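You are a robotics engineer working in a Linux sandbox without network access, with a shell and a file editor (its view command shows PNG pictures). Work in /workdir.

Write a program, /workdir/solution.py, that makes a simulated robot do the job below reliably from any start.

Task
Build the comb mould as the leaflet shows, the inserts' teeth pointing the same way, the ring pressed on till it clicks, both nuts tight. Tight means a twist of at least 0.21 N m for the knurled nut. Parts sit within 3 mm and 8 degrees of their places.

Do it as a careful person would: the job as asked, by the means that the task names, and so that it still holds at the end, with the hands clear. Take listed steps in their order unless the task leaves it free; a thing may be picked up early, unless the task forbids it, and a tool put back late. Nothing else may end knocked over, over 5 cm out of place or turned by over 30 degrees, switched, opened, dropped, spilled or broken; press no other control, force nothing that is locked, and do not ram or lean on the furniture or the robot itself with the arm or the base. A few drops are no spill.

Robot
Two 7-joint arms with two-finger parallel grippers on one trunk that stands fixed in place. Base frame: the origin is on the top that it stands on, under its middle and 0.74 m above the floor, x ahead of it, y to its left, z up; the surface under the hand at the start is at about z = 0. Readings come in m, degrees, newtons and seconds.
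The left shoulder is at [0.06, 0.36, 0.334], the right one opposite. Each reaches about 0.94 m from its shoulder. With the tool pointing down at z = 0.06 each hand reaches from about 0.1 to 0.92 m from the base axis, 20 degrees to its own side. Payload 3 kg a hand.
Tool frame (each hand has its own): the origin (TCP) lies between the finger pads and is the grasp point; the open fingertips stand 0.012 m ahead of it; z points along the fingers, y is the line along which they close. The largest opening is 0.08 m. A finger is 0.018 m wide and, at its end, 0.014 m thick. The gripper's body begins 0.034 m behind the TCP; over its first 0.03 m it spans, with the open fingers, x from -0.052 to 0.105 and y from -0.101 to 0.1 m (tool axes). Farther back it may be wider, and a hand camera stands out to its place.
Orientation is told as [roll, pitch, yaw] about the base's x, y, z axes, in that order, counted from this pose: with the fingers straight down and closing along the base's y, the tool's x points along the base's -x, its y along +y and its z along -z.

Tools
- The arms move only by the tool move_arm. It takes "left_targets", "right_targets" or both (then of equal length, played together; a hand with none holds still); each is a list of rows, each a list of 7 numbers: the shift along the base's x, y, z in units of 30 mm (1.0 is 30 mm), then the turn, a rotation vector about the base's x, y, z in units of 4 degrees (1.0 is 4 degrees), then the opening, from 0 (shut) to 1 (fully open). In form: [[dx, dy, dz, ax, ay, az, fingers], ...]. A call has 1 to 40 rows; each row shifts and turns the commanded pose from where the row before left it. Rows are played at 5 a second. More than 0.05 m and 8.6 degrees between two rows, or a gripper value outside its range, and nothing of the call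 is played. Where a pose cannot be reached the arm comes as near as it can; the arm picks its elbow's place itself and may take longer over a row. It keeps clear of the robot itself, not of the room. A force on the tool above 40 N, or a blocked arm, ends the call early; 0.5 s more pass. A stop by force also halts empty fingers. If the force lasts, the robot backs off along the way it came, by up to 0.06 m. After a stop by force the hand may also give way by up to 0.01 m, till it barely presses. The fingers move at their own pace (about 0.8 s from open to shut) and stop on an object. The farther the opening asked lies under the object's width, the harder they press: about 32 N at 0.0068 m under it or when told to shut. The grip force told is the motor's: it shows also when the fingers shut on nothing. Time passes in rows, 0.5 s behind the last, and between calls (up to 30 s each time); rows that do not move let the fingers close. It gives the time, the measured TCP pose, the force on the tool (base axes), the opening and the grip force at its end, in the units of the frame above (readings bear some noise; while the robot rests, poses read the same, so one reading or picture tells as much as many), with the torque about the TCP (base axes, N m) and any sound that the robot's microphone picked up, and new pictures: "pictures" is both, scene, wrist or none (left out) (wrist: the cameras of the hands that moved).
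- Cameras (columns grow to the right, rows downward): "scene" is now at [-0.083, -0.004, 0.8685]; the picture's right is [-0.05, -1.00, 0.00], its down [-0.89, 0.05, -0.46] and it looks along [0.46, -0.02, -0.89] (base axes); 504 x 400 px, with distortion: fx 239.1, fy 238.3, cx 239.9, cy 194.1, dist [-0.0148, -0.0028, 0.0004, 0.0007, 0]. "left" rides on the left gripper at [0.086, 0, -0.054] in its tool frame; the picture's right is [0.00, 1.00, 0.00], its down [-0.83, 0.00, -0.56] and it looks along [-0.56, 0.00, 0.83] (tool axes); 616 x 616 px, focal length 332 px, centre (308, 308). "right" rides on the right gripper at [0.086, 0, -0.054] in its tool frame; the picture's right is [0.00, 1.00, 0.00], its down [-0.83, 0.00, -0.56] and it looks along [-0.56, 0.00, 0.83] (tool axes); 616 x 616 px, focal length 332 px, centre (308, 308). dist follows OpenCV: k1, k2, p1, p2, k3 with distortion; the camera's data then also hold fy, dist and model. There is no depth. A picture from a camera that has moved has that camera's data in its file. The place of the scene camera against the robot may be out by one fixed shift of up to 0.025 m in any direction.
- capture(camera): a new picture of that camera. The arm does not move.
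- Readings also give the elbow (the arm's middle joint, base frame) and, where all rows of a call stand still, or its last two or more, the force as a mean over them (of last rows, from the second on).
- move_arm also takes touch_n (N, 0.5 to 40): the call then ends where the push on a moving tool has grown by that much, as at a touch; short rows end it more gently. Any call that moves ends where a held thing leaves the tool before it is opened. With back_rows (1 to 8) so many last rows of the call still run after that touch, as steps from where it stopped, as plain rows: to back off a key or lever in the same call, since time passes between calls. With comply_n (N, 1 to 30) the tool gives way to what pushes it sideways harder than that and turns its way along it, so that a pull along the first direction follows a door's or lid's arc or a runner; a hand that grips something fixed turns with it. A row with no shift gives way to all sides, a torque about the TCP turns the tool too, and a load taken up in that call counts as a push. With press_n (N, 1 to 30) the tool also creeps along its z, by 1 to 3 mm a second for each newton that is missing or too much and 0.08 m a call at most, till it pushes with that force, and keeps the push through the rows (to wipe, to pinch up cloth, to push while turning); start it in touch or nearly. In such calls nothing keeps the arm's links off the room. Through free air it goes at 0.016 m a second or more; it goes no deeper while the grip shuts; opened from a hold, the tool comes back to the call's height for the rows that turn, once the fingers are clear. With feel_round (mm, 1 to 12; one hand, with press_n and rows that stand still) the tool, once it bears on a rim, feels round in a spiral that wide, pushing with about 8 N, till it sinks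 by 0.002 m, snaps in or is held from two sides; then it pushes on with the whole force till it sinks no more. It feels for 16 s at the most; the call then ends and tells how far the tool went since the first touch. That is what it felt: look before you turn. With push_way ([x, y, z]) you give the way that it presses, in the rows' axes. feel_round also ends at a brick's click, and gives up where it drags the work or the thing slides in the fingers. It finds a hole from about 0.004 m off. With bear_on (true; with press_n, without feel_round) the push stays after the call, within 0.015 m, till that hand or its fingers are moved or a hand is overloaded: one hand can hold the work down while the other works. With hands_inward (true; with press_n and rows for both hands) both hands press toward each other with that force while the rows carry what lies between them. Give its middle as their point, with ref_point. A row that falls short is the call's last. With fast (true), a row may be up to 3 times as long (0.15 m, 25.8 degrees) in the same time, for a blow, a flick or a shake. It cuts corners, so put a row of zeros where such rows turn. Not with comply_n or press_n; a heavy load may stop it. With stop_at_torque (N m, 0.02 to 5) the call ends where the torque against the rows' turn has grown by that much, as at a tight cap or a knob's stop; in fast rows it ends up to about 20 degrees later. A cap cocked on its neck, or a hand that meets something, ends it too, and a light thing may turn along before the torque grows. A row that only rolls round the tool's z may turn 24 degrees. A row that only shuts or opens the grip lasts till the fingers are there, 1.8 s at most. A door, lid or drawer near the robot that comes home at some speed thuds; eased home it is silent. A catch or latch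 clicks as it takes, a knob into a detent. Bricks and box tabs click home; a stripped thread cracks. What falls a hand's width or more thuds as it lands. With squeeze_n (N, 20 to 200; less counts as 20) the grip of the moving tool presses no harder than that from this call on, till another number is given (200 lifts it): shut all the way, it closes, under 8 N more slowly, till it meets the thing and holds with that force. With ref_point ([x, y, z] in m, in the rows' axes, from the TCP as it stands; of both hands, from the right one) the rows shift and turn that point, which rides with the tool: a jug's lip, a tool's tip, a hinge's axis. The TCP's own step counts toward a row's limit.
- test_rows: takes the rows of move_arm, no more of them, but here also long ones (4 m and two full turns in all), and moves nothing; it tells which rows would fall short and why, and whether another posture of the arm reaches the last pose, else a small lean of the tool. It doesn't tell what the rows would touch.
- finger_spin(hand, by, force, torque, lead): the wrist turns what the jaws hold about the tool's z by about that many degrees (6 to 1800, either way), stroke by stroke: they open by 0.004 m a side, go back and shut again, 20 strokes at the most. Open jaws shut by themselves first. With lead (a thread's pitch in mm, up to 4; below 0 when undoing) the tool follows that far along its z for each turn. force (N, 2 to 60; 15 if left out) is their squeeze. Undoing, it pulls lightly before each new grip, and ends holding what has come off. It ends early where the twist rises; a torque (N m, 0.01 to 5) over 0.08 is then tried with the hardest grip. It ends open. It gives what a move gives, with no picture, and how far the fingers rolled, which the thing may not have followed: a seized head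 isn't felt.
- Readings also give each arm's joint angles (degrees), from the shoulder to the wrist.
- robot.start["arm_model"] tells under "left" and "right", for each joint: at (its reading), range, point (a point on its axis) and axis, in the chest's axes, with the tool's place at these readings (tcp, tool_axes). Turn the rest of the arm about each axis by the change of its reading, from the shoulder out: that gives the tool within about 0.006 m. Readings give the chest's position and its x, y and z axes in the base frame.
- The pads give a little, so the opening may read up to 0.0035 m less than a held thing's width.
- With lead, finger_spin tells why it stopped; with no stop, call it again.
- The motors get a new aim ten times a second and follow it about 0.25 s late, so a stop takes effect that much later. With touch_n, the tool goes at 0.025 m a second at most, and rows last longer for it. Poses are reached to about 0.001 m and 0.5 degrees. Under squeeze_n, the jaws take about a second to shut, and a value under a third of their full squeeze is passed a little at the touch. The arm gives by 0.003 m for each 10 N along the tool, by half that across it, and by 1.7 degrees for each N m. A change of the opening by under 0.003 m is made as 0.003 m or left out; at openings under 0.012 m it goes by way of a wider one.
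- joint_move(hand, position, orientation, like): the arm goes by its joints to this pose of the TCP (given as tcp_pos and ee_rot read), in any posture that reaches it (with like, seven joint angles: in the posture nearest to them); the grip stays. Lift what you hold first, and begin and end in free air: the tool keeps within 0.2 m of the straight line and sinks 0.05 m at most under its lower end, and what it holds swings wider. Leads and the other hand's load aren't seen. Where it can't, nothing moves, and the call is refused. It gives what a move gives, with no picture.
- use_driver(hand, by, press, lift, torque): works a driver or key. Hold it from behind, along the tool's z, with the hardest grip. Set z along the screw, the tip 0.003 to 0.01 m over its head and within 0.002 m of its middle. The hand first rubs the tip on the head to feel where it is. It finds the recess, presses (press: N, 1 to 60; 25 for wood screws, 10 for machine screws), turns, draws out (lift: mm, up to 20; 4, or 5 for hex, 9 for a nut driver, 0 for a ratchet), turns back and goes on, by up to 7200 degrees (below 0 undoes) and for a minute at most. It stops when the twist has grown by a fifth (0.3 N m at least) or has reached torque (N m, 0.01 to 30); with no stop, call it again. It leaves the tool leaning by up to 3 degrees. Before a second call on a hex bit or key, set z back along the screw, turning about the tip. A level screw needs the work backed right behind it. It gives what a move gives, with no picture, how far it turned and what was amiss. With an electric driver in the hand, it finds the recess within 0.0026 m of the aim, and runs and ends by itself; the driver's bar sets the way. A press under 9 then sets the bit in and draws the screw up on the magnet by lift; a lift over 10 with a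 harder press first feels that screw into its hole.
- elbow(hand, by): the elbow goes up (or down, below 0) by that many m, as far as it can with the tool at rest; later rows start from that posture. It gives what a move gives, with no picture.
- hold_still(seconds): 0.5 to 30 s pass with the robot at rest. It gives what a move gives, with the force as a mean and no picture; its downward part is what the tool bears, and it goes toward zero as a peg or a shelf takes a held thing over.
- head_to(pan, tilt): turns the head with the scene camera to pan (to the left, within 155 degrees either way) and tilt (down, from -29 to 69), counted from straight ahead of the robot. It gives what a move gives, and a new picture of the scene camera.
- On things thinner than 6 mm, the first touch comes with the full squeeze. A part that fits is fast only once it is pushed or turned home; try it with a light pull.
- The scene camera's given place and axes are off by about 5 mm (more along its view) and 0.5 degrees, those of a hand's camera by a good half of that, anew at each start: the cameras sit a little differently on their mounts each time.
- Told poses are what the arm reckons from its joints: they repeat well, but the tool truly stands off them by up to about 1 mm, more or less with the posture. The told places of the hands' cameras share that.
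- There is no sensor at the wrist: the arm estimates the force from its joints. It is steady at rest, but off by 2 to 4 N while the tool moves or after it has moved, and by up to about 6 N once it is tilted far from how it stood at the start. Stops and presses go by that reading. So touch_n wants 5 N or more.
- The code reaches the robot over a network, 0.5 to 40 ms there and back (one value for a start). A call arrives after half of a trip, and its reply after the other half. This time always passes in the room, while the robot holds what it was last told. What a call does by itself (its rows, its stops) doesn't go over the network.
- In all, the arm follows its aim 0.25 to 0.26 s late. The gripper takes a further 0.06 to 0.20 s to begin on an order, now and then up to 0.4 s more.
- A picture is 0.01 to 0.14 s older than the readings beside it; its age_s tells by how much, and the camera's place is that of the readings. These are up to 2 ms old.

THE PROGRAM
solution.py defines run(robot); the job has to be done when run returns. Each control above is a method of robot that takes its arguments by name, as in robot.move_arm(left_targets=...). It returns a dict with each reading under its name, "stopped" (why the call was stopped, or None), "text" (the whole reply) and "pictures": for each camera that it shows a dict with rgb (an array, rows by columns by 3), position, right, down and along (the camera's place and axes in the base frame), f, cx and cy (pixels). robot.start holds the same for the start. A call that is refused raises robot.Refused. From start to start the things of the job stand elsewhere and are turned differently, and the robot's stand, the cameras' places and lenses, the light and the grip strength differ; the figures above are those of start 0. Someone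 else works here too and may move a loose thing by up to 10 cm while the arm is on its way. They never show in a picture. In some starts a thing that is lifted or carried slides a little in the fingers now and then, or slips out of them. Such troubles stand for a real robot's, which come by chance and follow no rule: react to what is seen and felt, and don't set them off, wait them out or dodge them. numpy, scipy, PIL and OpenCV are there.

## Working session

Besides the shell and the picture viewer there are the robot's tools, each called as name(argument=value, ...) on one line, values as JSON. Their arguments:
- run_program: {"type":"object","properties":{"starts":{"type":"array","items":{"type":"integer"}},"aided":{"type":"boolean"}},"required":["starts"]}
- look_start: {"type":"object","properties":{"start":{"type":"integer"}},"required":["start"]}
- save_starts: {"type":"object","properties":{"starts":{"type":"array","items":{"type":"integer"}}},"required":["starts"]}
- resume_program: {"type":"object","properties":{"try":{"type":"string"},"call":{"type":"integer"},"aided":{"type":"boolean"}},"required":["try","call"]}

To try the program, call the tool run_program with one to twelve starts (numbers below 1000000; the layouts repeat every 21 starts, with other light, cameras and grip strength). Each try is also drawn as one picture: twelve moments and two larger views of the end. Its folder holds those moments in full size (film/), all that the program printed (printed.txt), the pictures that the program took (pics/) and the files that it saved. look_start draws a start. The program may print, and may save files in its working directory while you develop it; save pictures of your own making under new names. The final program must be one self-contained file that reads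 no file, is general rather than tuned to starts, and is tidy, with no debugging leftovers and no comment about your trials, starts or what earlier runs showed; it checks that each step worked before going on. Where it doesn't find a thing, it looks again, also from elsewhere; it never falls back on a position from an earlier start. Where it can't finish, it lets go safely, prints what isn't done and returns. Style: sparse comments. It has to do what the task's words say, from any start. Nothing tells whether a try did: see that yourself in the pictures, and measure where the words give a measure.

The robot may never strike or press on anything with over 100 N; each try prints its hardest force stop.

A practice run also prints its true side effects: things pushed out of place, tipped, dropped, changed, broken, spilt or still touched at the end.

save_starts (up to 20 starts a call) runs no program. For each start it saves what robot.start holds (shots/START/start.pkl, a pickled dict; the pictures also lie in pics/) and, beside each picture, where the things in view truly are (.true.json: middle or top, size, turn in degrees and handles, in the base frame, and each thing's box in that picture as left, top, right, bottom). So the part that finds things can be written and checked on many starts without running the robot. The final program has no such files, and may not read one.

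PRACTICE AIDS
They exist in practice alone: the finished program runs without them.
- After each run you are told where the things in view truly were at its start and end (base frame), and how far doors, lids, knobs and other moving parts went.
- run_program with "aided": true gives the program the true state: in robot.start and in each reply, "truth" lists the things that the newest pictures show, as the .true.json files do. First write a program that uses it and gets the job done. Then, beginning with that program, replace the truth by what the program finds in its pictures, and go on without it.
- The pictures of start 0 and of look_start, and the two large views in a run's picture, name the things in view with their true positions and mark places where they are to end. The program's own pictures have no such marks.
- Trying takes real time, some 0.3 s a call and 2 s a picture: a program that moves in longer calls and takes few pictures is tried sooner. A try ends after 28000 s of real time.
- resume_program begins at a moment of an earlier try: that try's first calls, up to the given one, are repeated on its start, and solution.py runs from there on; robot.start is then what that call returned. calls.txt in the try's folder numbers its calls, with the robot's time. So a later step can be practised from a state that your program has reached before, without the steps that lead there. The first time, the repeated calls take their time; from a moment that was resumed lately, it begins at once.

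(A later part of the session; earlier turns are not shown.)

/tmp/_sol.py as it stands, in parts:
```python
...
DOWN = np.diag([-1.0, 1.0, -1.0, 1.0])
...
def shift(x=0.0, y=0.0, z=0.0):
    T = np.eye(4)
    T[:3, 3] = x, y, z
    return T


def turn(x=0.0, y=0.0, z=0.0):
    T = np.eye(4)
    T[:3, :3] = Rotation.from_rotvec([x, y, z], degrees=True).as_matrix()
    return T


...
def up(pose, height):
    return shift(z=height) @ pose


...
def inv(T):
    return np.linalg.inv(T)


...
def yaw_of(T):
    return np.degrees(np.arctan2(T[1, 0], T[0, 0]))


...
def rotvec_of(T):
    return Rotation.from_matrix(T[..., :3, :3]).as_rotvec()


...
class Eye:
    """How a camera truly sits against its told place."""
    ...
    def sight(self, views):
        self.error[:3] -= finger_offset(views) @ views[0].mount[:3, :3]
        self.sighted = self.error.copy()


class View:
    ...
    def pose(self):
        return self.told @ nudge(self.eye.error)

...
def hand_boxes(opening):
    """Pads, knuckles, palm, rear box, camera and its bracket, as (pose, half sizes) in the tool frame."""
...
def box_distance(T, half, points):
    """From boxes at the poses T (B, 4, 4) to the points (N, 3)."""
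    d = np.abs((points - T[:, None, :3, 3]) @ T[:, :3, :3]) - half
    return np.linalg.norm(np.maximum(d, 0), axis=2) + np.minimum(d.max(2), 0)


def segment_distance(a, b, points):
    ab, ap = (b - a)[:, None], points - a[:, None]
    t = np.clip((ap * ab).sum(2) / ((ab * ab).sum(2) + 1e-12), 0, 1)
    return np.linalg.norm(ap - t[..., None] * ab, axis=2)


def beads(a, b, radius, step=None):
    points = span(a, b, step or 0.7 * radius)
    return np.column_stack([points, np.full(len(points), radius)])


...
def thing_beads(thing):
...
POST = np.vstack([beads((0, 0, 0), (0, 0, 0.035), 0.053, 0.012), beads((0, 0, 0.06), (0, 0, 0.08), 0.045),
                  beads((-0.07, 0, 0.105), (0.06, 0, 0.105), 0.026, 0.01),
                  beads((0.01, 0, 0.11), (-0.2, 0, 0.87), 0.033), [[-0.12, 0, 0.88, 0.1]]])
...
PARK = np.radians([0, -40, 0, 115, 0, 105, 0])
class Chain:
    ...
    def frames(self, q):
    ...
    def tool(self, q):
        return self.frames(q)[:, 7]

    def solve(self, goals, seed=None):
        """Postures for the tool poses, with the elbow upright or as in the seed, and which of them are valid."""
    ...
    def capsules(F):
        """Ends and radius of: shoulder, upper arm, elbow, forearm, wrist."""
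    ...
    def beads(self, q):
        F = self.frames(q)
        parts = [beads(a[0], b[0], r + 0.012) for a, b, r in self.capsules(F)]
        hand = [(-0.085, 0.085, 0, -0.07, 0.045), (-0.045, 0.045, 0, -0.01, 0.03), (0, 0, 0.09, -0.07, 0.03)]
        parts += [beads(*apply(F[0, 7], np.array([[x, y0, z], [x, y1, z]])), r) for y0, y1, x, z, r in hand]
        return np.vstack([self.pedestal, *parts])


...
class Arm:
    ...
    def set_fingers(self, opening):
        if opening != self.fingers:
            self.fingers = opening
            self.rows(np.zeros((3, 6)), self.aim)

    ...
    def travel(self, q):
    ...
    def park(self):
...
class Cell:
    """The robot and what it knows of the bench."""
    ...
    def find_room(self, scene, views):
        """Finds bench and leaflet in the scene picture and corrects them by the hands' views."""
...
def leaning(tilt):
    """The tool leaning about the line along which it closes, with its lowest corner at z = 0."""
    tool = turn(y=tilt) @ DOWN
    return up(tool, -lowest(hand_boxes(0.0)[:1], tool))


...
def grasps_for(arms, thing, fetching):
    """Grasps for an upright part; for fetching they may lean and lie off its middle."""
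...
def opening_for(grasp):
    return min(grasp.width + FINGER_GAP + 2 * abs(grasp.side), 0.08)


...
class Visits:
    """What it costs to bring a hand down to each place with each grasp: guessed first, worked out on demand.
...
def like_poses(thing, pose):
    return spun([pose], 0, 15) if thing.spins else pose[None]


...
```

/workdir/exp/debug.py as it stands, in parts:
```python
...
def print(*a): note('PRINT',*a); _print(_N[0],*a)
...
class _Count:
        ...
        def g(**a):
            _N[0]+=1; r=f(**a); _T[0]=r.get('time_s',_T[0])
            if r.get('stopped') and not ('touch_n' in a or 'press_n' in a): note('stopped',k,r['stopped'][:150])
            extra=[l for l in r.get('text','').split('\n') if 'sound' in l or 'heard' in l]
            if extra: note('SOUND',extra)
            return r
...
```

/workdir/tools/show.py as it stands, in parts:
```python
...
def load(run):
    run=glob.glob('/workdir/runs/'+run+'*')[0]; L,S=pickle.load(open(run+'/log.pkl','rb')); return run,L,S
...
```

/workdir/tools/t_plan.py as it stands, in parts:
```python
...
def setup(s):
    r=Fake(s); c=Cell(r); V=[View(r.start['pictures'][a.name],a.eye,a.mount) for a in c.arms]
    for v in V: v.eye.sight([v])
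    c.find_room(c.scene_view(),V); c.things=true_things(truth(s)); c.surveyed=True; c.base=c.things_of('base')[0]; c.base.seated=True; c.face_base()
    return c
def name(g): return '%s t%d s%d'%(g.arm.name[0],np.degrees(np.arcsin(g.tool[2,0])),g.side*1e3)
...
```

```bash
cd /workdir; cat src/i_do.py; cat exp/debug.py
```

```text
# ---------------------------------------------------------------- handling parts

TWIST, PITCH = 0.3, 1.25
# How far above its seat a part that has to be made fast comes to rest.
FASTENED = {"ring": 0.003, "nut": 0.007}
CLOSE_UP = (8, 6, 4, 3, 2, 2)


def posture_for(arm, pose):
    q, valid = arm.chain.solve(pose[None])
    if not valid[0]:
        raise Trouble(f"a place is out of the {arm.name} arm's reach")
    return q[0]


def glances(cell, arm, pose, offsets, back=True):
    """Views from the reachable offsets (towards the camera, sideways, up) and at last from the tool pose itself."""
    q = posture_for(arm, pose)
    aside, valid = arm.chain.solve(np.array([shift(*d) @ pose for d in apply(turn(z=yaw_of(pose)), np.array(offsets))]), q)
    postures = [*aside[valid & (cell.space(arm).room(aside, arm.boxes()) > 0.012)]] + [q] * back
    views = []
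    for posture in postures:
        arm.travel(posture)
        views.append(arm.look())
    return views


def reach_for(cell, thing, grasp):
    """Measures the part from close by and brings the open fingers down around it."""
    arm, planned, rise = grasp.arm, thing.pose, rise_at(cell, thing, thing.pose)
    local = grasp.tool @ shift(y=grasp.side)
    cell.other(arm).park()
    arm.set_fingers(opening_for(grasp))
    views = glances(cell, arm, up(planned @ local, rise), [(-0.06, 0, 0.04)])
    search(views, thing, 0.01, 12, cell.obstacles())
    spread = sigma(5, 0.7, 0.1, 5) if thing.footing[2, 3] < 0.005 else sigma(5, 1, 2, 5)
    if confirm(views, thing, cell.obstacles(), spread=spread, reaches=CLOSE_UP) < FOUND:
        thing.pose = planned
        cell.lose(thing, "isn't where it was")
    thing.level()
    if thing.spins:
        thing.pose = shift(*(thing.pose - planned)[:3, 3]) @ planned
    if np.abs(apply(thing.pose @ local, CORNERS * 0.05) - apply(planned @ local, CORNERS * 0.05)).max() > 0.005:
        raise Trouble(f"the {thing.kind} has moved a little")
    above = arm.q
    arm.go(up(thing.pose @ local, rise - 0.005))
    if not arm.move(thing.pose @ local, pace=0.005, touch_n=10):
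        arm.chain.shun(above)
        cell.lose(thing, "or something near it was in the fingers' way")


def take(cell, plan):
    arm, thing, grasp = plan.grasp.arm, plan.thing, plan.grasp
    thing.pose = plan.pose
    reach_for(cell, thing, grasp)
    arm.set_fingers(0.0)
    note("held", round(arm.opening * 1e3, 1), round(grasp.width * 1e3, 1))
    if abs(arm.opening - grasp.width) > 0.004:
        arm.set_fingers(opening_for(grasp))
        cell.lose(thing, "didn't come between the fingers")
    along, _, deep = (inv(arm.tool) @ thing.pose @ grasp.tool)[:3, 3]
    arm.load, arm.grip = thing, shift(along, 0, deep) @ inv(grasp.tool)
    arm.grasp = grasp._replace(tool=inv(arm.grip), side=0.0)


def shove(cell, thing):
    push, way = shove_plan(cell, thing)
    reach_for(cell, thing, push)
    arm, begin = push.arm, push.arm.tool
    arm.move(shift(*way) @ arm.aim, pace=0.004, touch_n=15)
    back = shift(*-0.004 * unit(way))
    thing.pose = back @ shift(*(arm.tool - begin)[:3, 3] * (1, 1, 0)) @ thing.pose
    arm.go(back @ arm.aim)
    arm.rise()


def check_grip(cell, arm, view):
    """Measures how the load sits between the fingers; tells whether it has slid."""
    thing, view = arm.load, copy.copy(view)
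    thing.pose, view.blind = view.tool @ inv(arm.grasp.tool), view.blind[:5]
    sway = 0.0 if thing.shape.round else 1.0
    slides = grid(span(-2 - 8 * sway, 2 + 8 * sway, 0.5), span(-4, 14, 0.5), span(-15 * sway, 15 * sway, 2.5))
    level = view.tool @ turn(y=-np.degrees(np.arcsin(-view.tool[2, 0])))
    poses = level @ np.array([shift(x * MM, 0, z * MM) @ turn(y=pitch) for x, z, pitch in slides]) @ inv(level) @ thing.pose
    size = np.linalg.norm(slides * (2, 1, 0.7), axis=1)
    scores = edge_scores([view], thing, poses, cell.obstacles()) - 0.004 * size - 0.08 * (size > 2.3)
    slid = size[scores.argmax()] > 2.3
    spread = np.r_[0.7 * MM, 0.3 * MM, 0.4 * MM, np.radians([0.3, 1.0, 0.3])]
    if slid:
        thing.pose, spread = poses[scores.argmax()], spread * (1, 1, 3, 1, 1 + 2 * sway, 1)
    rating = confirm([view], thing, cell.obstacles(), spread=spread, axes=view.tool, reaches=CLOSE_UP[2:])
    arm.grip = inv(view.tool) @ thing.pose
    note("grip %.2f" % rating, slides[scores.argmax()] if slid else "", arm.grip @ arm.grasp.tool)
    if slid:
        arm.grasp = arm.grasp._replace(tool=inv(arm.grip))
    return slid


def put_down(cell, arm, step):
    """Sets the load down on a free spot of the bench."""
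    thing, turned = arm.load, not arm.load.upright
    arm.rise()
    place = resting_place(cell, thing, arm.grasp, step)
    arm.travel(posture_for(arm, up(place, HOVER) @ inv(arm.grip)))
    above = arm.q
    if arm.move(up(place, 0.012) @ inv(arm.grip), pace=0.005, touch_n=10):
        arm.move(up(place, -0.004) @ inv(arm.grip), pace=0.002, touch_n=6)
    height = thing.pose[2, 3] - place[2, 3]
    note("put down", height * 1e3, place[:3, 3] * 1e3)
    if height > 0.012:
        arm.chain.shun(above)
        raise Trouble("something lies on the free spot")
    arm.let_go()
    thing.pose, thing.stance = up(thing.pose, -height), arm.grasp.stance
    thing.level()
    thing.lost = turned
    arm.rise(max(HOVER, thing.extent[2] + 0.01))


def measure_mould(cell, views, step):
    """Brings the base, all that sits on it, and the part that carries the next one up to date."""
    base = copy.copy(cell.base)
    others = [thing for thing in cell.obstacles() if thing is not cell.base]
    search(views, base, 0.004, 2, others)
    rating = confirm(views, base, others, spread=sigma(3, 0.5, 0.1, 2), reaches=CLOSE_UP)
    base.level()
    note("base %.2f" % rating, inv(cell.base.pose) @ base.pose)
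    if rating < FOUND:
        cell.base.lost = True
        raise Trouble("the base isn't where it was")
    cell.place_base(base.pose)
    host = cell.things_of(step.host)[0]
    if host is not cell.base:
        rating = confirm(views, host, cell.obstacles(), spread=sigma(0.7, 0.3, 0.1, 1), reaches=CLOSE_UP[2:])
        note("host %.2f" % rating, inv(base.pose) @ host.pose)


def bring_over(cell, plan, step):
    """Carries the load to just above its first contact; gives the plan, made anew if the load has slid."""
    arm, thing = plan.grasp.arm, plan.thing
    arm.rise()
    offsets = [(0, 0.11, 0.07), (0, -0.11, 0.07)] if thing.shape.size[0] > 0.09 else [(-0.07, 0.03, 0.01)]
    over = OVER_STUDS - seat_of(cell, step)[2, 3]
    views = glances(cell, arm, tool_over_seat(cell, plan, step, over), offsets)
    for height in (over, (step.lead + 5) * MM):
        if height < over:
            arm.go(tool_over_seat(cell, plan, step, over))
            arm.go(tool_over_seat(cell, plan, step, height))
            views.append(arm.look())
        measure_mould(cell, views, step)
        if check_grip(cell, arm, views[-1]):
            plan = direct_plan(cell, thing, step, arm.grasp)
            if plan is None:
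                raise Trouble(f"the {thing.kind} has slid too far in the fingers")
            return bring_over(cell, plan, step)
    return plan


def tool_over_seat(cell, plan, step, height):
    return up(seat_of(cell, step) @ turn(z=plan.yaw), height) @ inv(plan.grasp.arm.grip)


def lower_in(cell, plan, step, depth):
    """Lowers the load to that height above its seat, feeling round wherever it bears on a rim."""
    arm, seat = plan.grasp.arm, seat_of(cell, step)
    arm.go(tool_over_seat(cell, plan, step, (step.lead + 3) * MM))
    for _ in range(4):
        arm.move(up(arm.aim, seat[2, 3] + (depth or -2 * MM) - plan.thing.pose[2, 3]), pace=0.002, touch_n=8)
        note("down", (inv(seat) @ plan.thing.pose)[:3, 3] * 1e3, arm.force)
        if plan.thing.pose[2, 3] - seat[2, 3] < depth + 2.2 * MM:
            return
        reply = arm.rows(np.zeros((5, 6)), press_n=10, feel_round=3, push_way=[0, 0, -1])
        note("felt", (inv(seat) @ plan.thing.pose)[:3, 3] * 1e3, (reply["stopped"] or "")[28:60])
        if plan.thing.pose[2, 3] - seat[2, 3] < depth + 2.2 * MM:
            return
    raise Trouble(f"the {step.kind} doesn't go down to its seat")


def sits(cell, thing, step):
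    """Is the part on its seat? If so it is noted as seated."""
    seats = spun([seat_of(cell, step)], thing.shape.period or 360)
    seat = max(seats, key=lambda pose: pose[:2, 0] @ thing.pose[:2, 0])
    error = inv(seat) @ thing.pose
    thing.seated = bool(np.abs(error[:3, 3]).max() < 2 * MM and tilt_of(error) < 4 and (thing.spins or abs(yaw_of(error)) < 5))
    note("SEAT", thing.seated, error)
    if thing.seated:
        thing.pose = seat @ flat(error)
    return thing.seated


def check_seat(cell, arm, thing, step, yaw):
    """Looks at the part that was just let go, and tells whether it sits."""
    thing.lost = True
    arm.rise()
    views = [arm.look(), *glances(cell, arm, arm.aim, [(-0.03, 0.05, 0.02), (-0.03, -0.05, 0.02)], back=False)]
    measure_mould(cell, views, step)
    thing.pose = seat = seat_of(cell, step) @ turn(z=yaw)
    poses = np.array([up(seat, height * MM) for height in span(-1, step.lead + 2, 0.5)])
    thing.pose = poses[edge_scores(views, thing, poses, cell.obstacles()).argmax()]
    rating = confirm(views, thing, cell.obstacles(), spread=sigma(1, 1, 2, 3), reaches=CLOSE_UP)
    note("seen %.2f" % rating)
    if rating < 0.9 * FOUND:
        cell.lose(thing, "isn't on its seat")
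    thing.lost = False
    return sits(cell, thing, step)


def press_ring(cell, arm):
    """Pushes the ring down, harder each time, till it is heard to click."""
    for force in (14, 22, 30, 30):
        if not cell.clicks:
            arm.rows(np.zeros((12, 6)), press_n=force)
            note("press", force, arm.tool[2, 3] * 1e3, cell.clicks)
    return bool(cell.clicks)


def run_down(cell, arm, step):
    """Spins the nut down its stud; tells whether it has taken the twist."""
    arm.load = None
    axis = up(seat_of(cell, step) @ inv(arm.grip), 0.002)[:3, 3]
    axis[:2] = arm.tool[:2, 3]
    for _ in range(7):
        reply = arm.call("finger_spin", hand=arm.name, by=1800, force=20, torque=TWIST, lead=PITCH)
        note("spun", (arm.tool[:3, 3] - axis) * 1e3, arm.force, reply["fingers rolled"], reply["stopped"])
        arm.fingers = arm.grasp.width + FINGER_GAP
        if "torque asked for" in (reply["stopped"] or ""):
            return True
        arm.go(shift(*axis - arm.tool[:3, 3]) @ arm.tool)
    return False


def started(cell, thing, step):
    """Is it a ring or a nut that is on already, and needs only to be made fast?"""
    error = inv(seat_of(cell, step)) @ thing.pose
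    return step.kind in FASTENED and np.hypot(*error[:2, 3]) < 3 * MM and error[2, 3] < 9 * MM and tilt_of(error) < 10


def set_in(cell, plan, step):
    arm, thing = plan.grasp.arm, plan.thing
    if not started(cell, thing, step):
        plan = bring_over(cell, plan, step)
        cell.clicks = 0
        lower_in(cell, plan, step, FASTENED.get(step.kind, plan.drop))
    fast = press_ring(cell, arm) if step.kind == "ring" else run_down(cell, arm, step) if step.kind == "nut" else True
    arm.let_go()
    thing.seated = check_seat(cell, arm, thing, step, plan.yaw) and fast
    return thing.seated


def advance(cell, step):
    """Makes one move towards the step; tells whether the step is done."""
    seat_line = np.array([up(seat_of(cell, step), h * MM)[:3, 3] for h in span(0, step.lead, 4)])
    if cell.base.lost:
        cell.look_for(cell.base, seat_line)
        return False
    for arm in cell.arms:
        if arm.load:
            put_down(cell, arm, step)
        arm.rise()
    checkpoint(cell, step)
    loose = [thing for thing in cell.things_of(step.kind) if not thing.seated]
    for thing in loose:
        if thing.lost:
            cell.look_for(thing, seat_line)
            if step.kind not in FASTENED and sits(cell, thing, step):
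                return True
    loose = [t for t in loose if cell.over_mould(t.pose)] or [t for t in loose if not t.upright] or loose
    direct = min(filter(None, (direct_plan(cell, thing, step) for thing in loose)), key=lambda p: p.cost, default=None)
    fetch = None
    if direct is None or direct.cost > DEAR and not started(cell, direct.thing, step):
        fetch = min(filter(None, (fetch_plan(cell, thing) for thing in loose)), key=lambda p: p.cost, default=None)
    plan = fetch or direct
    note("==", step.kind, "shove" if plan is None else ("fetch" if fetch else "direct", plan.grasp.arm.name, round(float(plan.cost), 1), plan.drop, int(np.degrees(np.arcsin((plan.pose @ plan.grasp.tool)[2, 0])))))
    if plan is None:
        shove(cell, loose[0])
        return False
    take(cell, plan)
    return not fetch and set_in(cell, plan, step)


def attempt(action, tries):
    """Repeats the action till it tells of success."""
    for _ in range(tries):
        try:
            if action():
                return True
        except Trouble as trouble:
            print(f"Trying again: {trouble}.")
    return False


def withdraw(cell):
    for arm in cell.arms:
        if arm.load:
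            put_down(cell, arm, next(step for step in STEPS if step.kind == arm.load.kind))
        arm.rise()
        arm.park()
    return True


def build(cell, steps):
    left = list(itertools.dropwhile(lambda step: attempt(lambda: advance(cell, step), 14), steps))
    attempt(lambda: withdraw(cell), 4)
    print("Not done: " + ", ".join(step.kind for step in left) + "." if left else "The mould is built.")


def run(robot):
    cell = Cell(robot)
    cell.survey()
    build(cell, STEPS)


import pickle,time,os,traceback,base64
np.set_printoptions(precision=1,suppress=True,linewidth=170)
_CROPS=[]; _LOG=[]; _NOTES=[]; _N=[0]; _STATES={}; _ON=[False]
def _fmt(x):
    if isinstance(x,np.ndarray) and x.shape==(4,4): return '(%.1f %.1f %.1f|%.1f %.1f %.1f)'%(*x[:3,3]*1e3,*np.degrees(rotvec_of(x)))
    return '%.3g'%x if isinstance(x,float) else str(x)
_T=[0]
def note(*a): _NOTES.append('%d %.0fs '%(_N[0],_T[0])+' '.join(map(_fmt,a)))
_print=print
def print(*a): note('PRINT',*a); _print(_N[0],*a)
def checkpoint(cell,step):
    T=cell.things; idx=lambda t:None if t is None else [x is t for x in T].index(True)
    _STATES[_N[0]]=dict(step=STEPS.index(step),things=[(t.kind,t.pose,t.stance,t.seated,t.lost) for t in T],
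        tape=cell.tape.pose,leaflet=cell.leaflet.pose,model=cell.robot.start['arm_model'],
        arms=[dict(error=a.eye.error,sighted=a.eye.sighted,load=idx(a.load),grasp=a.grasp and tuple(a.grasp)[1:],
                   own={k:getattr(a,k) for k in ('bias','fingers','parked','aim','mount','grip')}) for a in cell.arms])
    note('checkpoint',step.kind)
def _restore(robot,S):
    robot.start=dict(robot.start,arm_model=S['model'])
    pic=dict(right=[1,0,0],down=[0,1,0],along=[0,0,1],position=[0,0,0],f=1,cx=1,cy=1,rgb=np.zeros((4,4,3)))
    robot.start['pictures']=dict(left=pic,right=pic); c=Cell(robot); T=[]
    c.tape=Thing('tape',S['tape'],tape_shape()); c.leaflet=Thing('leaflet',S['leaflet'],leaflet_shape()); c.surveyed=True
    for k,p,st,se,m in S['things']:
        t=Thing(k,p,stance=UPRIGHT if st is None else st); t.seated=se; T.append(t); c.things.append(t); t.lost=m
        if k=='base': c.base=t
    for a,d in zip(c.arms,S['arms']):
        a.eye.error,a.eye.sighted=d['error'],d['sighted']; a.__dict__.update(d['own']); a.read(robot.start)
        a.load=None if d['load'] is None else T[d['load']]; a.grasp=d['grasp'] and Grasp(a,*d['grasp'])
    _ON[0]=True
    return c
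def _overlay(view,t,others,size=250):
    uv=np.clip(view.project(apply(t.pose,t.shape.rows[:,:3])),0,615); c=(uv.max(0)+uv.min(0))/2
    r=np.ptp(uv,axis=0).max()/2+22; s=size/2/r
    M=np.array([[-s,0,size/2+s*c[0]],[0,-s,size/2+s*c[1]]])
    im=cv2.warpAffine(view.rgb,M,(size,size),flags=cv2.INTER_CUBIC); im=(255*(im/255.)**.65).astype('u1')
    for q in view.project(apply(t.pose,outline(view,t,others)[0]))@M[:,:2].T+M[:,2]: cv2.circle(im,tuple((q*16).astype(int)),9,(255,0,255),-1,cv2.LINE_AA,4)
    return im
_confirm=confirm
def _pack(v): return dict(call=getattr(v,'call',0),told=v.told,mount=v.mount,blind=v.blind,error=v.eye.error.copy(),focal=v.focal,middle=v.middle)
def confirm(views,thing,others,**how):
    before=thing.pose.copy(); r=_confirm(views,thing,others,**how)
    if _ON[0]:
        _LOG.append(dict(call=_N[0],kind=thing.kind,stance=thing.stance,before=before,after=thing.pose.copy(),rating=r,how=how,views=[_pack(v) for v in views],others=[(o.kind,o.pose.copy()) for o in others if o is not thing]))
        if 'spread' in how and 'axes' not in how and how['spread'][0]>.004: note('see',thing.kind,'%.2f'%r,thing.pose[:3,3]*1e3)
    return r
_look=Arm.look
def _lk(self):
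    v=_look(self); v.call=_N[0]; return v
Arm.look=_lk
_survey=Cell.survey
def _sv(self):
    _survey(self); _ON[0]=True; note('found',len(self.things),[(a.eye.error[:3]*1e3,a.bias[:3,3]*1e3) for a in self.arms])
Cell.survey=_sv
_CELL=[None]; _init=Cell.__init__
def _in(self,r): _CELL[0]=self; _init(self,r)
Cell.__init__=_in
class _Count:
    def __init__(s,r): s._r=r; s.start=r.start; s.Refused=r.Refused
    def __getattr__(s,k):
        f=getattr(s._r,k)
        def g(**a):
            _N[0]+=1; r=f(**a); _T[0]=r.get('time_s',_T[0])
            if r.get('stopped') and not ('touch_n' in a or 'press_n' in a): note('stopped',k,r['stopped'][:150])
            extra=[l for l in r.get('text','').split('\n') if 'sound' in l or 'heard' in l]
            if extra: note('SOUND',extra)
            return r
        return g
_run=run
_RESUME=None
def _experiment(cell,S): build(cell,STEPS[S['step']:])
def run(robot):
    t=time.time(); robot=_Count(robot)
    try:
        if _RESUME:
            _N[0],S=pickle.loads(base64.b64decode(_RESUME)); _experiment(_restore(robot,S),S)
        else: _run(robot)
    except Exception: print(traceback.format_exc()[-700:])
    _print('done',[t.kind[:3] for t in _CELL[0].things if not t.seated],[t.kind for t in _CELL[0].things if t.lost])
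    pickle.dump((_LOG,_STATES),open('log.pkl','wb')); open('notes.txt','w').write('\n'.join(_NOTES)+'\n'); _print('real s',round(time.time()-t))
```

```bash
cd /workdir; for f in tools/t_plan.py tools/plan_all.sh tools/dev.py tools/fake.py tools/resume.py tools/build.py tools/ed.py tools/t_margin.py tools/t_why.py tools/show.py exp/margin.py tools/t_ref.py tools/truth.py; do echo "#### $f"; cat $f; done
```

```text
#### tools/t_plan.py
from fake import *
def setup(s):
    r=Fake(s); c=Cell(r); V=[View(r.start['pictures'][a.name],a.eye,a.mount) for a in c.arms]
    for v in V: v.eye.sight([v])
    c.find_room(c.scene_view(),V); c.things=true_things(truth(s)); c.surveyed=True; c.base=c.things_of('base')[0]; c.base.seated=True; c.face_base()
    return c
def name(g): return '%s t%d s%d'%(g.arm.name[0],np.degrees(np.arcsin(g.tool[2,0])),g.side*1e3)
if __name__=='__main__':
  for s in map(int,sys.argv[1:]):
    c=setup(s); out='';t0=time.time()
    for step in STEPS:
        T=[t for t in c.things if t.kind==step.kind and not t.seated]; seat=seat_of(c,step)
        if not T: th=Thing(step.kind,seat); c.things.append(th); th.seated=True; continue
        th=T[0]; t1=time.time()
        p=direct_plan(c,th,step)
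        if not p or p.cost>DEAR:
            f=fetch_plan(c,th)
            out+=' [%s %s'%(step.kind[:4],th.pose[:2,3])+(' (%.1f)'%p.cost if p else '')
            if not f:
                try: g,w=shove_plan(c,th); out+=' SHOVE %s %s'%(name(g),w); th.pose=shift(*w)@th.pose; f=fetch_plan(c,th)
                except Trouble: pass
            if f:
                out+=' %s %.1f'%(name(f.grasp),f.cost); g=f.grasp._replace(side=0); th.pose=f.pose
                th.pose=resting_place(c,th,g,step); out+=' -> %s'%th.pose[:2,3]
                p=direct_plan(c,th,step)
            else: out+=' NOFETCH'; p=None
            out+=']'
        if p: out+=' %s:%s%.1f'%(step.kind[:4],p.grasp.arm.name[0],p.cost)+('d%d'%(p.drop*1e3) if p.drop else '')
        else: out+=' NONE'
        if time.time()-t1>6: out+='(%ds)'%(time.time()-t1)
        th.pose=seat; th.seated=True
    print(s,out,round(time.time()-t0),flush=True)
#### tools/plan_all.sh
cd /workdir/tools; python -c "import dev"; (OMP_NUM_THREADS=1 python t_plan.py 0 1 2 3 4 5 6 7 8 9 10 > /tmp/p1.txt 2>&1 &  sleep 2; OMP_NUM_THREADS=1 python t_plan.py 11 12 13 14 15 16 17 18 19 20 > /tmp/p2.txt 2>&1; wait); cat /tmp/p1.txt /tmp/p2.txt | sed -E 's/ [a-z]{3,4}:[lr][0-9.]+(t[0-9]+)?(d[0-9]+)?//g' | cut -c1-420
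#### tools/dev.py
import sys,glob,pickle,time,os
sys.path.insert(0,'/workdir/tools')
src=''.join(open(f).read() for f in sorted(glob.glob('/workdir/src/*.py')))
open('/tmp/_sol.py','w').write(src); sys.path.insert(0,'/tmp')
import _sol
from _sol import *
_sol.note=lambda *a:print(*a) if os.environ.get('NOTE') else None
from rect import save
from truth import truth
np.set_printoptions(precision=2,suppress=True,linewidth=170)
KIND={'mould base':'base','ejector plate':'ejector','spacer block':'spacer','return spring':'spring','cavity plate':'cavity','brass comb insert':'brass','copper comb insert':'copper','guide bush':'bush','top plate':'top','sprue bush':'sprue','locating ring':'ring','knurled nut':'nut','bush stand':'stand'}
def true_things(tr): return [Thing(KIND[t['name']],planar(*t['centre'][:2],t['yaw'],t['foot_top_z'][0])) for t in tr if t['name'] in KIND]
MOUNT0=np.eye(4); MOUNT0[:3,:3]=Rotation.from_matrix(np.array([[0,1,0],[-.8271,0,-.562],[-.562,0,.8271]]).T).as_matrix(); MOUNT0[:3,3]=[.086,0,-.054]
def overlay(view,things,size=440,centre=None,r=None,others=None,gam=.7):
    t=centre or things[0]
    uv=view.project(apply(t.pose,t.shape.rows[:,:3])); uv=np.clip(uv,0,615); c=(uv.max(0)+uv.min(0))/2
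    r=r or np.ptp(uv,axis=0).max()/2+10; s=size/2/r
    M=np.array([[-s,0,size/2+s*c[0]],[0,-s,size/2+s*c[1]]])
    im=cv2.warpAffine(view.rgb,M,(size,size),flags=cv2.INTER_CUBIC); im=(255*(im/255.)**gam).astype('u1')
    for th in things:
        p,_,_=outline(view,th,things if others is None else others)
        for q in view.project(apply(th.pose,p))@M[:,:2].T+M[:,2]: cv2.circle(im,tuple((q*16).astype(int)),14,(255,0,255),-1,cv2.LINE_AA,4)
    return im
def load_survey(f):
    start,data=pickle.load(open(f,'rb'))
    class R: pass
    R.start=start; c=Cell(R); arms={a.name:a for a in c.arms}; V=[]; T={}
    for t in start.get('truth',[]): T[(t['name'],tuple(t['centre']))]=t
    for cam,p,tr in data:
        for t in tr or []: T[(t['name'],tuple(t['centre']))]=t
        if cam=='scene': continue
        p['rgb']=cv2.imdecode(p['rgb'],1); V.append(View(p,arms[cam].eye,arms[cam].mount))
    V0=[View(start['pictures'][a.name],a.eye,a.mount) for a in c.arms]
    for v in V0: v.eye.sight([v]+[w for w in V if w.eye is v.eye])
    c.find_room(View(start['pictures']['scene'],Eye()),V0)
    return c,V0+V,true_things(list(T.values()))
def residuals(V,things,others,reach=3):
    """per edge group: outward shift, dz (mm) from all views"""
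    acc={}
    for th in things:
        rows=th.shape.rows; P=rows[:,:3]
        brk=np.r_[True,(np.linalg.norm(np.diff(P,axis=0),axis=1)>max(th.shape.step,3)*1.2e-3)|((rows[1:,3:6]*rows[:-1,3:6]).sum(1)<.8)|(np.abs(np.diff(rows[:,6:9],axis=0)).sum(1)>.8)]
        idx=np.flatnonzero(brk).tolist()+[len(P)]
        for a,b in zip(idx,idx[1:]):
            g=copy.copy(th); g.shape=copy.copy(th.shape); g.shape.rows=r=rows[a:b]; c=r[:,:3].mean(0)
            circ=r[0,3:6]@r[-1,3:6]<.9999 or np.linalg.norm(r[:,3:6].mean(0))<.5
            name=('circ d%.1f'%(2e3*np.linalg.norm(r[0,:3]-c)) if circ else 'rod r%.1f'%(1e3*r[0,9]) if r[0,9] else 'line')+' '+str(np.round(c*1e3,1)+0)
            for v in V:
                p,t,w=outline(v,g,[o for o in others if o is not th])
                if len(p)<3: continue
                uv,n=image_edges(v,th.pose,p,t); off,clear,br=find_edges(v,uv,n,reach)
                out=np.cross(t,(0,0,1.)) if not r[0,9] else unit((p-c)*(1,1,0))
                if not circ and not r[0,9]: out=out*np.sign(out@c+1e-9)[:,None]
                J=np.column_stack([((v.project(apply(th.pose,p+d*1e-3))-uv)*n).sum(1) for d in (out,np.array([0,0,1.]))]+[br])
                acc.setdefault((th.kind,name),[]).append(np.column_stack([J,off,clear**2/(clear**2+.16)]))
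    for k,a in acc.items():
        a=np.vstack(a); x=np.zeros(3)
        for i in range(6):
            w=a[:,4]/(1+((a[:,3]-a[:,:3]@x)/(1.5 if i<3 else .7))**2)**2
            x=np.linalg.solve(a[:,:3].T@(a[:,:3]*w[:,None])+np.diag([.3,.3,30]),a[:,:3].T@(w*a[:,3]))
        print(k[0],k[1],'out %.2f dz %.2f glare %.2f  n %d in %.2f'%(*x,len(a),w.mean()))
#### tools/fake.py
# kinematic stand-in for the robot (planning tests only)
from dev import *
class Fake:
    class Refused(Exception): pass
    def __init__(s,n):
        s.start=pickle.load(open(f'/workdir/shots/{n}/start.pkl','rb')); s.r=dict(s.start); s.r['stopped']=None; s.n=0
    def joint_move(s,hand,position,orientation,like):
        s.r[hand+'_tcp_pos']=position; s.r[hand+'_ee_rot']=orientation; s.r[hand+'_joint angles']=like; s.n+=1; return s.r
    def hold_still(s,**k): return s.r
    def move_arm(s,**k): return s.r
    def capture(s,camera): return s.start
#### tools/resume.py
# resume.py RUN CALL [extra.py]: builds solution.py that continues from a checkpoint
import sys,pickle,base64,subprocess,glob
run,call=glob.glob('/workdir/runs/'+sys.argv[1]+'*')[0],int(sys.argv[2])
S=pickle.load(open(run+'/log.pkl','rb'))[1][call]
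subprocess.run(['python','/workdir/tools/build.py','/workdir/exp/debug.py'])
with open('/workdir/solution.py','a') as f:
    f.write('\n_RESUME=%r\n'%base64.b64encode(pickle.dumps((call,S))).decode())
    for e in sys.argv[3:]: f.write(open(e).read())
print(run.split('/')[-1],call)
#### tools/build.py
import glob,sys
src=''.join(open(f).read() for f in sorted(glob.glob('/workdir/src/*.py')))
for extra in sys.argv[1:]: src+='\n\n'+open(extra).read()
open('/workdir/solution.py','w').write(src)
print(src.count('\n'),'lines')
#### tools/ed.py
def sub(f,a,b):
    s=open(f).read(); assert a in s,(f,a); open(f,'w').write(s.replace(a,b))
def cut(f,a,b,new):
    s=open(f).read(); i=s.index(a); j=s.index(b,i) if b else len(s); open(f,'w').write(s[:i]+new+s[j:])
#### tools/t_margin.py
from t_ref import *
import re
c=setup(5); arms={a.name:a for a in c.arms}
D=pickle.load(open('/workdir/runs/018_start5/margin.pkl','rb')); res={}
for nm,q,qo,T0,b,t in D:
    m=re.search(r'\(row (\d+): ([^;]*); short by ([\d.]+) m and ([\d.]+)',t)
    if not m: continue
    k=int(m[1]); arm=arms[nm]
    if k<2 or 'body' not in m[2]: res.setdefault(('x',m[2][:40],k<2),[]).append(0); continue
    a=T0[:3,3]; step=(b-a)/39; L=np.linalg.norm(step)
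    T=shift(*(step*(k-1)-step/L*min(float(m[3]),L)))@T0
    qq,ok=arm.chain.solve(T0[None],q); qq,ok=arm.chain.solve(T[None],qq[0])
    if not ok[0]: continue
    p=parts(c,arm,qq,.05); res.setdefault(p[0][0],[]).append(p[0][1])
for k,v in sorted(res.items(),key=str): print(k,sorted(v) if k[0]!='x' else len(v))
#### tools/t_why.py
from t_plan import *
def why(s,kind,top=4):
    c=setup(s); th=[t for t in c.things if t.kind==kind][0]
    rel=inv(c.leaflet.pose)@th.pose; print(s,kind,th.pose[:2,3],'in leaflet frame',rel[:2,3]*1e3,round(yaw_of(rel)))
    G=grasps_for(c.arms,th,True); V=Visits(c,th,th.pose,G); R=[]
    for k in np.flatnonzero(np.isfinite(V.cost)):
        g=V.grasps[k]; sp=V.spaces[g.arm]; b=hand_boxes(opening_for(g)); P=np.array([up(V.tools[k],h) for h in (0,.02,.045)])
        r=[sp.hand_room(P,[x],floor=i>1).min() for i,x in enumerate(b)]+[sp.link_room(sp.chain.frames(V.q[:,k])).min()]
        R.append((min(r),name(g),np.round(np.array(r)*1e3,0),(inv(th.pose)@V.tools[k])[:3,3]*1e3))
    for r in sorted(R,key=lambda r:-r[0])[:top]: print('  ',*r[1:])
    return c,th
if __name__=='__main__':
    for s,k in ((0,'cavity'),(8,'cavity'),(15,'cavity'),(14,'brass')): why(s,k)
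#### tools/show.py
from dev import *
def load(run):
    run=glob.glob('/workdir/runs/'+run+'*')[0]; L,S=pickle.load(open(run+'/log.pkl','rb')); return run,L,S
def pic_of(run,call):
    calls=[int(l.split()[0]) for l in open(run+'/calls.txt') if 'capture' in l]
    files=[f for f in sorted(glob.glob(run+'/pics/*.png'),key=lambda f:int(f.split('/')[-1].split('_')[0])) if '/000_' not in f]
    return cv2.imread(files[calls.index(call)-len(calls)])[...,::-1]
def view_of(run,d):
    e=Eye(); e.error=d['error'].copy(); e.sighted=e.error.copy(); t=d['told']
    v=View(dict(right=t[:3,0],down=t[:3,1],along=t[:3,2],position=t[:3,3],f=d['focal'][0],fy=d['focal'][1],cx=d['middle'][0]+.5,cy=d['middle'][1]+.5,rgb=pic_of(run,d['call'])),e,d['mount'])
    v.blind=d['blind']; v.call=d['call']; return v
def entry(run,e):
    O=[Thing(k,p,leaflet_shape() if k=='leaflet' else None) for k,p in e['others']]
    st=e['stance']; return [view_of(run,d) for d in e['views']],Thing(e['kind'],e['after'].copy(),stance=UPRIGHT if np.allclose(st,UPRIGHT) else st),O
def sheet(ims,name='a',cols=4):
    ims=list(ims); ims+=[ims[0]*0]*(-len(ims)%cols if len(ims)>cols else 0)
    cv2.imwrite('/workdir/v/%s.jpg'%name,np.vstack([np.hstack(ims[i:i+cols]) for i in range(0,len(ims),cols)])[...,::-1],[1,90])
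if __name__=='__main__':
    run,L,S=load(sys.argv[1]); ims=[]
    for a in sys.argv[2:]:
        c,k,*o=a.split(':'); e=[e for e in L if e['call']==int(c) and e['kind']==k][-1]
        V,t,O=entry(run,e)
        if 'b' in o: t.pose=e['before']
        for v in V if 'a' in o else V[-1:]:
            im=overlay(v,[t],400,others=O); cv2.putText(im,'%s %.2f'%(a,e['rating']),(3,16),0,.55,(255,255,0),2); ims.append(im)
    sheet(ims)
#### exp/margin.py
def _experiment(cell,S):
    import re
    cell.things=[t for t in cell.things if False]; cell.base=None
    r=cell.robot; rng=np.random.default_rng(1); out=[]
    for arm in cell.arms: arm.park()
    for arm in cell.arms:
        s=np.sign(arm.chain.shoulder[1]); arm.set_fingers(0.05)
        for (x,y) in ((.33,0),(.33,-.12*s),(.3,.1*s),(.42,.3*s)):
            q,ok=arm.chain.solve((shift(x,y,.16)@DOWN)[None]); 
            try: arm.travel(q[0])
            except Trouble as t: print(t); continue
            n=0
            while n<45:
                goal=np.array([(0,0),(0.06,-.36*s),(0.06,.36*s),(0,0)][rng.integers(4)])+rng.normal(size=2)*.03
                a=np.array([x,y,rng.uniform(.012,.06)]); b=np.r_[goal,a[2]]
                if np.linalg.norm(b-a)>.48: continue
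                R=turn(z=rng.uniform(-180,180))@turn(y=rng.choice([0,0,0,15,-15,25,-25,35,45]))@DOWN
                T0=shift(*a)@R; q0,ok=arm.chain.solve(T0[None],arm.q)
                w=np.degrees(rotvec_of(T0@inv(arm.tool)))
                if not ok[0] or np.linalg.norm(w)>150: continue
                n+=1
                rows=[np.r_[(a-arm.tool[:3,3])/.03,w/4,.625].tolist()]+[np.r_[(b-a)/39/.03,0,0,0,.625].tolist()]*39
                t=r.test_rows(**{arm.name+'_targets':rows})['text']
                out.append((arm.name,arm.q,cell.other(arm).q,T0,b,t))
        arm.park()
    pickle.dump(out,open('margin.pkl','wb')); print(out[3][-1][:500])
#### tools/t_ref.py
from t_plan import *
def parts(c,arm,q,opening):
    F=arm.chain.frames(q); out={}
    other=c.other(arm)
    clouds=dict(post=POST,oped=other.chain.pedestal,oarm=other.chain.beads(PARK)[len(other.chain.pedestal):],own=arm.chain.pedestal)
    for n,cl in clouds.items():
        for k,(a,b,r) in enumerate(arm.chain.capsules(F)):
            if k>=(7 if n=='own' else 2): out[n,'c%d'%k]=(segment_distance(a,b,cl[:,:3])-cl[:,3]).min()-r
        for k,(T,h) in enumerate(hand_boxes(opening)):
            out[n,'h%d'%k]=(box_distance(F[:,7]@T,h,cl[:,:3])-cl[:,3]).min()
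    return [(k,round(float(v)*1e3)) for k,v in sorted(out.items(),key=lambda x:x[1])[:4]]
if __name__=='__main__':
  for s,kind,xy in ((5,'spacer',(.169,.228)),(0,'copper',(.143,.202))):
    c=setup(s); th=min([t for t in c.things if t.kind==kind],key=lambda t:np.linalg.norm(t.pose[:2,3]-xy))
    p=fetch_plan(c,th); g=p.grasp; print(name(g),g.width)
    for h in (.08,.06,.045,0):
        q,v=g.arm.chain.solve(up(th.pose@g.tool,h)[None]); print(h,np.degrees(q[0]),parts(c,g.arm,q,opening_for(g)))
#### tools/truth.py
import json,pickle,numpy as np
def truth(s):
    th={}
    for c in ['scene','left','right']:
        for t in json.load(open(f'/workdir/shots/{s}/pics/000_{c}.true.json'))['things']:
            th[(t['name'],tuple(t['centre']))]=t
    return [th[k] for k in sorted(th)]
```

View /workdir/start0/pics/000_scene.png

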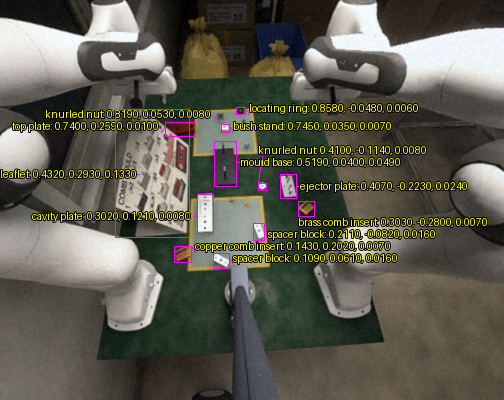

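```bash
cd /workdir/tools; python t_margin.py; python - <<'E'
import pickle
D=pickle.load(open('/workdir/runs/018_start5/margin.pkl','rb'))
print(len(D))
import collections,re
c=collections.Counter(re.sub(r'[\d.]+','#',d[-1])[:260] for d in D)
for k,v in c.most_common(8): print(v,k)
E
grep -i -B1 -A1 refus ../runs/016_start0/notes.txt | head -20; cat ../runs/016_start0/calls.txt | tail -5 | cut -c1-300
```

```text
('oarm', 'c5') [-27]
('oarm', 'c6') [-20]
('oarm', 'c8') [-18, -6]
('oped', 'c6') [-27]
('oped', 'c8') [-12]
('oped', 'c9') [-33, -14, -8, -5]
('oped', 'h4') [-7, -7, -6, -6, -5, -4, -4, -3, -2, -1, -1, 0, 0, 0, 3, 5, 6, 7]
('oped', 'h5') [6, 8]
('oped', 'h6') [0, 1, 1, 2, 2, 2]
('own', 'h4') [-8, -5, -4, -3, 0, 1]
('post', 'c4') [-31, -29, -28, -25, -24, -20]
('post', 'c5') [-51, -27, -23, -22]
('post', 'c6') [-58, -42, -35, -32]
('post', 'h0') [0, 0]
('post', 'h1') [-4, -2, 2]
('post', 'h4') [-50, -49, -49, -48, -48, -47, -47, -46, -45, -45, -44, -44, -43, -43, -43, -43, -43, -42, -41, -41, -41, -40, -40, -39, -39, -38, -38, -37, -37, -36, -36, -36, -35, -35, -34, -34, -34, -34, -33, -33, -32, -32, -32, -31, -30, -29, -28, -28, -28, -25, -24, -24, -23, -22, -22, -21, -21, -21, -20, -20, -20, -19, -19, -18, -17, -16, -15, -14, -14, -13, -13, -13, -12, -11, -11, -8, -5, -3]
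('post', 'h5') [-35, -33, -32, -32, -30, -30, -28, -28, -27, -27, -25, -23, -14]
('post', 'h6') [-33, -33, -32, -30, -30, -29, -27, -27, -27, -27, -27, -26, -25, -25, -24, -23, -23, -23, -22, -21, -20, -20, -19, -18, -18, -17, -16, -14, -14, -10, -8, -7, -6, -4, -4, -2, -1]
('post', 'h7') [-10]
('x', 'joint 1, 4 at its end (1 is at the shoul', False) 1
('x', 'joint 4 at its end (1 is at the shoulder', False) 23
('x', 'joint 4, 6 at its end (1 is at the shoul', False) 2
('x', 'joint 5 at its end (1 is at the shoulder', False) 2
('x', 'the arm would meet the other arm', False) 2
315
13 right hand would fall short: row #, #, #, #, #, #, #, #, #, #, #, #, #, # (row #: the arm would meet the robot's body; short by # m and # degrees; no clear posture reaches the last pose from here)
12 left hand would fall short: row #, #, #, #, #, #, #, #, #, #, #, #, #, #, # (row #: the arm would meet the robot's body; short by # m and # degrees; no clear posture reaches the last pose from here)
12 right hand would fall short: row #, #, #, #, #, #, #, #, #, #, #, #, #, #, #, #, # (row #: the arm would meet the robot's body; short by # m and # degrees; no clear posture reaches the last pose from here)
12 right hand would fall short: row #, #, #, #, #, #, #, #, #, # (row #: the arm would meet the robot's body; short by # m and # degrees; no clear posture reaches the last pose from here)
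11 right hand would fall short: row #, #, #, #, #, #, #, #, #, #, #, #, # (row #: the arm would meet the robot's body; short by # m and # degrees; no clear posture reaches the last pose from here)
10 left hand would fall short: row #, #, #, #, #, #, #, #, #, #, #, # (row #: the arm would meet the robot's body; short by # m and # degrees; no clear posture reaches the last pose from here)
10 right hand would fall short: row #, #, #, #, #, #, #, #, #, #, #, #, #, #, #, #, #, #, #, #, #, #, # (row #: the arm would meet the robot's body; short by # m and # degrees; no clear posture reaches the last pose from here)
9 left hand would fall short: row #, #, #, #, #, #, #, #, #, #, #, #, #, #, #, #, #, # (row #: the arm would meet the robot's body; short by # m and # degrees; no clear posture reaches the last pose from here)
366 466s == copper ('fetch', 'right', 3.5, None)
370 474s PRINT copper: joint_move was refused: it found no way there; nothing moved
370 474s checkpoint copper
370 474s == copper ('fetch', 'right', 3.3, None)
371 474s PRINT copper: joint_move was refused: it found no way there; nothing moved
371 474s checkpoint copper
371 474s == copper ('fetch', 'right', 3.3, None)
372 474s PRINT copper: joint_move was refused: it found no way there; nothing moved
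372 474s checkpoint copper
372 474s == copper ('fetch', 'right', 3.3, None)
373 474s PRINT copper: joint_move was refused: it found no way there; nothing moved
373 474s checkpoint copper
373 474s == copper ('fetch', 'right', 3.3, None)
374 474s PRINT copper: joint_move was refused: it found no way there; nothing moved
374 474s checkpoint copper
374 474s == copper ('fetch', 'right', 3.3, None)
375 474s PRINT copper: joint_move was refused: it found no way there; nothing moved
375 474s checkpoint copper
375 474s == copper ('fetch', 'right', 3.3, None)
376 474s PRINT copper: joint_move was refused: it found no way there; nothing moved
367 469.9 s joint_move
368 471.4 s move_arm
369 474.3 s joint_move
370 482.8 s joint_move
371 485.4 s joint_move
```

```bash
cd /workdir/tools; cat > t_why.py <<'E'
from t_plan import *
def rooms(c,arm,q,opening,th):
    F=arm.chain.frames(q); out={}
    other=c.other(arm)
    clouds=dict(post=POST,oped=other.chain.pedestal,oarm=other.chain.beads(PARK)[len(other.chain.pedestal):],own=arm.chain.pedestal,leaf=thing_beads(c.leaflet))
    for t in c.things:
        if t is not th: clouds[t.kind+str(id(t)%10)]=thing_beads(t)
    for n,cl in clouds.items():
        for k,(a,b,r) in enumerate(arm.chain.capsules(F)):
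            if k>=(7 if n=='own' else 2): out[n,'c%d'%k]=(segment_distance(a,b,cl[:,:3])-cl[:,3]).min()-r
        for k,(T,h) in enumerate(hand_boxes(opening)):
            out[n,'h%d'%k]=(box_distance(F[:,7]@T,h,cl[:,:3])-cl[:,3]).min()
    return [(k,round(float(v)*1e3)) for k,v in sorted(out.items(),key=lambda x:x[1])[:3]]
def why(s,kind,xy,top=8):
    c=setup(s); th=min([t for t in c.things if t.kind==kind],key=lambda t:np.linalg.norm(t.pose[:2,3]-xy))
    print(s,kind,th.pose[:2,3]*1e3,round(yaw_of(th.pose)))
    G=[g for g in grasps_for(c.arms,th,True) if not g.side]; P=like_poses(th,th.pose); V=Visits(c,th,P,G); R=[]
    for k in np.argwhere(np.isfinite(V.cost)):
        k=tuple(k); g=V.grasps[k[-1]]
        r=rooms(c,g.arm,V.q[k],opening_for(g),th)
        R.append((r[0][1],name(g),round(yaw_of(V.tools[k]@DOWN)),r))
    for r in sorted(R,key=lambda r:-r[0])[:top]: print('  ',*r[1:])
    return c,th
if __name__=='__main__':
    why(0,'copper',(.143,.202)); why(10,'ring',(.15,-.28))
E
python t_why.py
```

```text
0 copper [143. 202.] -67
   l t45 s0 -67 [(('leaf', 'h4'), 3), (('leaf', 'h3'), 21), (('cavity0', 'h4'), 25)]
   r t45 s0 -67 [(('leaf', 'h4'), 3), (('leaf', 'h3'), 21), (('cavity0', 'h4'), 25)]
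   l t35 s0 -67 [(('leaf', 'h4'), 0), (('leaf', 'h3'), 22), (('cavity0', 'h4'), 33)]
   r t35 s0 -67 [(('leaf', 'h4'), 0), (('leaf', 'h3'), 22), (('post', 'c5'), 30)]
   l t-35 s0 113 [(('leaf', 'h4'), 0), (('cavity0', 'h6'), 14), (('leaf', 'h2'), 22)]
   r t-35 s0 113 [(('leaf', 'h4'), 0), (('cavity0', 'h6'), 14), (('leaf', 'h2'), 22)]
   l t45 s0 -67 [(('leaf', 'h4'), -1), (('leaf', 'h3'), 22), (('cavity0', 'h4'), 29)]
   r t45 s0 -67 [(('leaf', 'h4'), -1), (('leaf', 'h3'), 22), (('cavity0', 'h4'), 29)]
10 ring [ 149. -277.] 123
   l t-25 s0 -102 [(('oped', 'h5'), -10), (('oped', 'h0'), -8), (('oped', 'h4'), -6)]
   l t45 s0 48 [(('oped', 'h6'), -12), (('top2', 'h5'), 2), (('oped', 'h1'), 9)]
   l t45 s0 3 [(('oped', 'h6'), -13), (('oped', 'h0'), -12), (('oped', 'h2'), -6)]
   l t45 s0 33 [(('oped', 'h6'), -13), (('top2', 'h5'), 0), (('oped', 'h0'), 6)]
   l t-25 s0 -117 [(('oarm', 'c5'), -15), (('oped', 'h5'), -9), (('top2', 'h6'), 0)]
   l t45 s0 18 [(('oped', 'h6'), -15), (('oped', 'h0'), -3), (('top2', 'h5'), 6)]
   l t45 s0 63 [(('oped', 'h6'), -15), (('top2', 'h5'), 1), (('oped', 'h1'), 1)]
   l t-14 s0 -132 [(('oped', 'h5'), -16), (('oarm', 'c5'), -8), (('oped', 'c9'), -4)]
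```

```bash
cd /workdir; cat > exp/margin.py <<'E'
def run(robot):
    cell=Cell(robot); pictures=robot.start["pictures"]
    first=[View(pictures[arm.name],arm.eye,arm.mount) for arm in cell.arms]
    for view in first: view.eye.sight([view])
    cell.find_room(View(pictures["scene"],Eye()),first)
    r=robot; out=[]
    for arm in cell.arms: arm.park()
    arm=cell.arms[0]; arm.set_fingers(0.054); ped=cell.arms[1].chain.shoulder*(1,1,0)
    for yaw in (0,30,60,90,120,150,180,210,240,270,300,330):
        q,ok=arm.chain.solve((shift(.26,-.2,.2)@turn(z=yaw)@DOWN)[None])
        if not ok[0]: continue
        try: arm.travel(q[0])
        except Trouble as t: print(t); continue
        for phi,tilt in itertools.product((15,45,75),(0,15,-15,-25,25,-35,35,45)):
            d=np.array([np.cos(np.radians(phi)),np.sin(np.radians(phi)),0])
            R=up(turn(z=yaw)@leaning(tilt),.003); T0=shift(*(ped+.25*d))@R; b=T0[:3,3]-.195*d; a=T0[:3,3]
            q0,ok=arm.chain.solve(T0[None],arm.q)
            if not ok[0]: continue
            w=np.degrees(rotvec_of(T0@inv(arm.tool)))
            rows=[np.r_[(a-arm.tool[:3,3])/.03,w/4,.675].tolist()]+[np.r_[(b-a)/39/.03,0,0,0,.675].tolist()]*39
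            t=r.test_rows(**{arm.name+'_targets':rows})['text']
            out.append((arm.name,arm.q,cell.other(arm).q,T0,b,t,(yaw,phi,tilt)))
    arm.park()
    pickle.dump(out,open('margin.pkl','wb')); print(len(out))
E
python tools/build.py exp/debug.py exp/margin.py
```

```text
1994 lines
```

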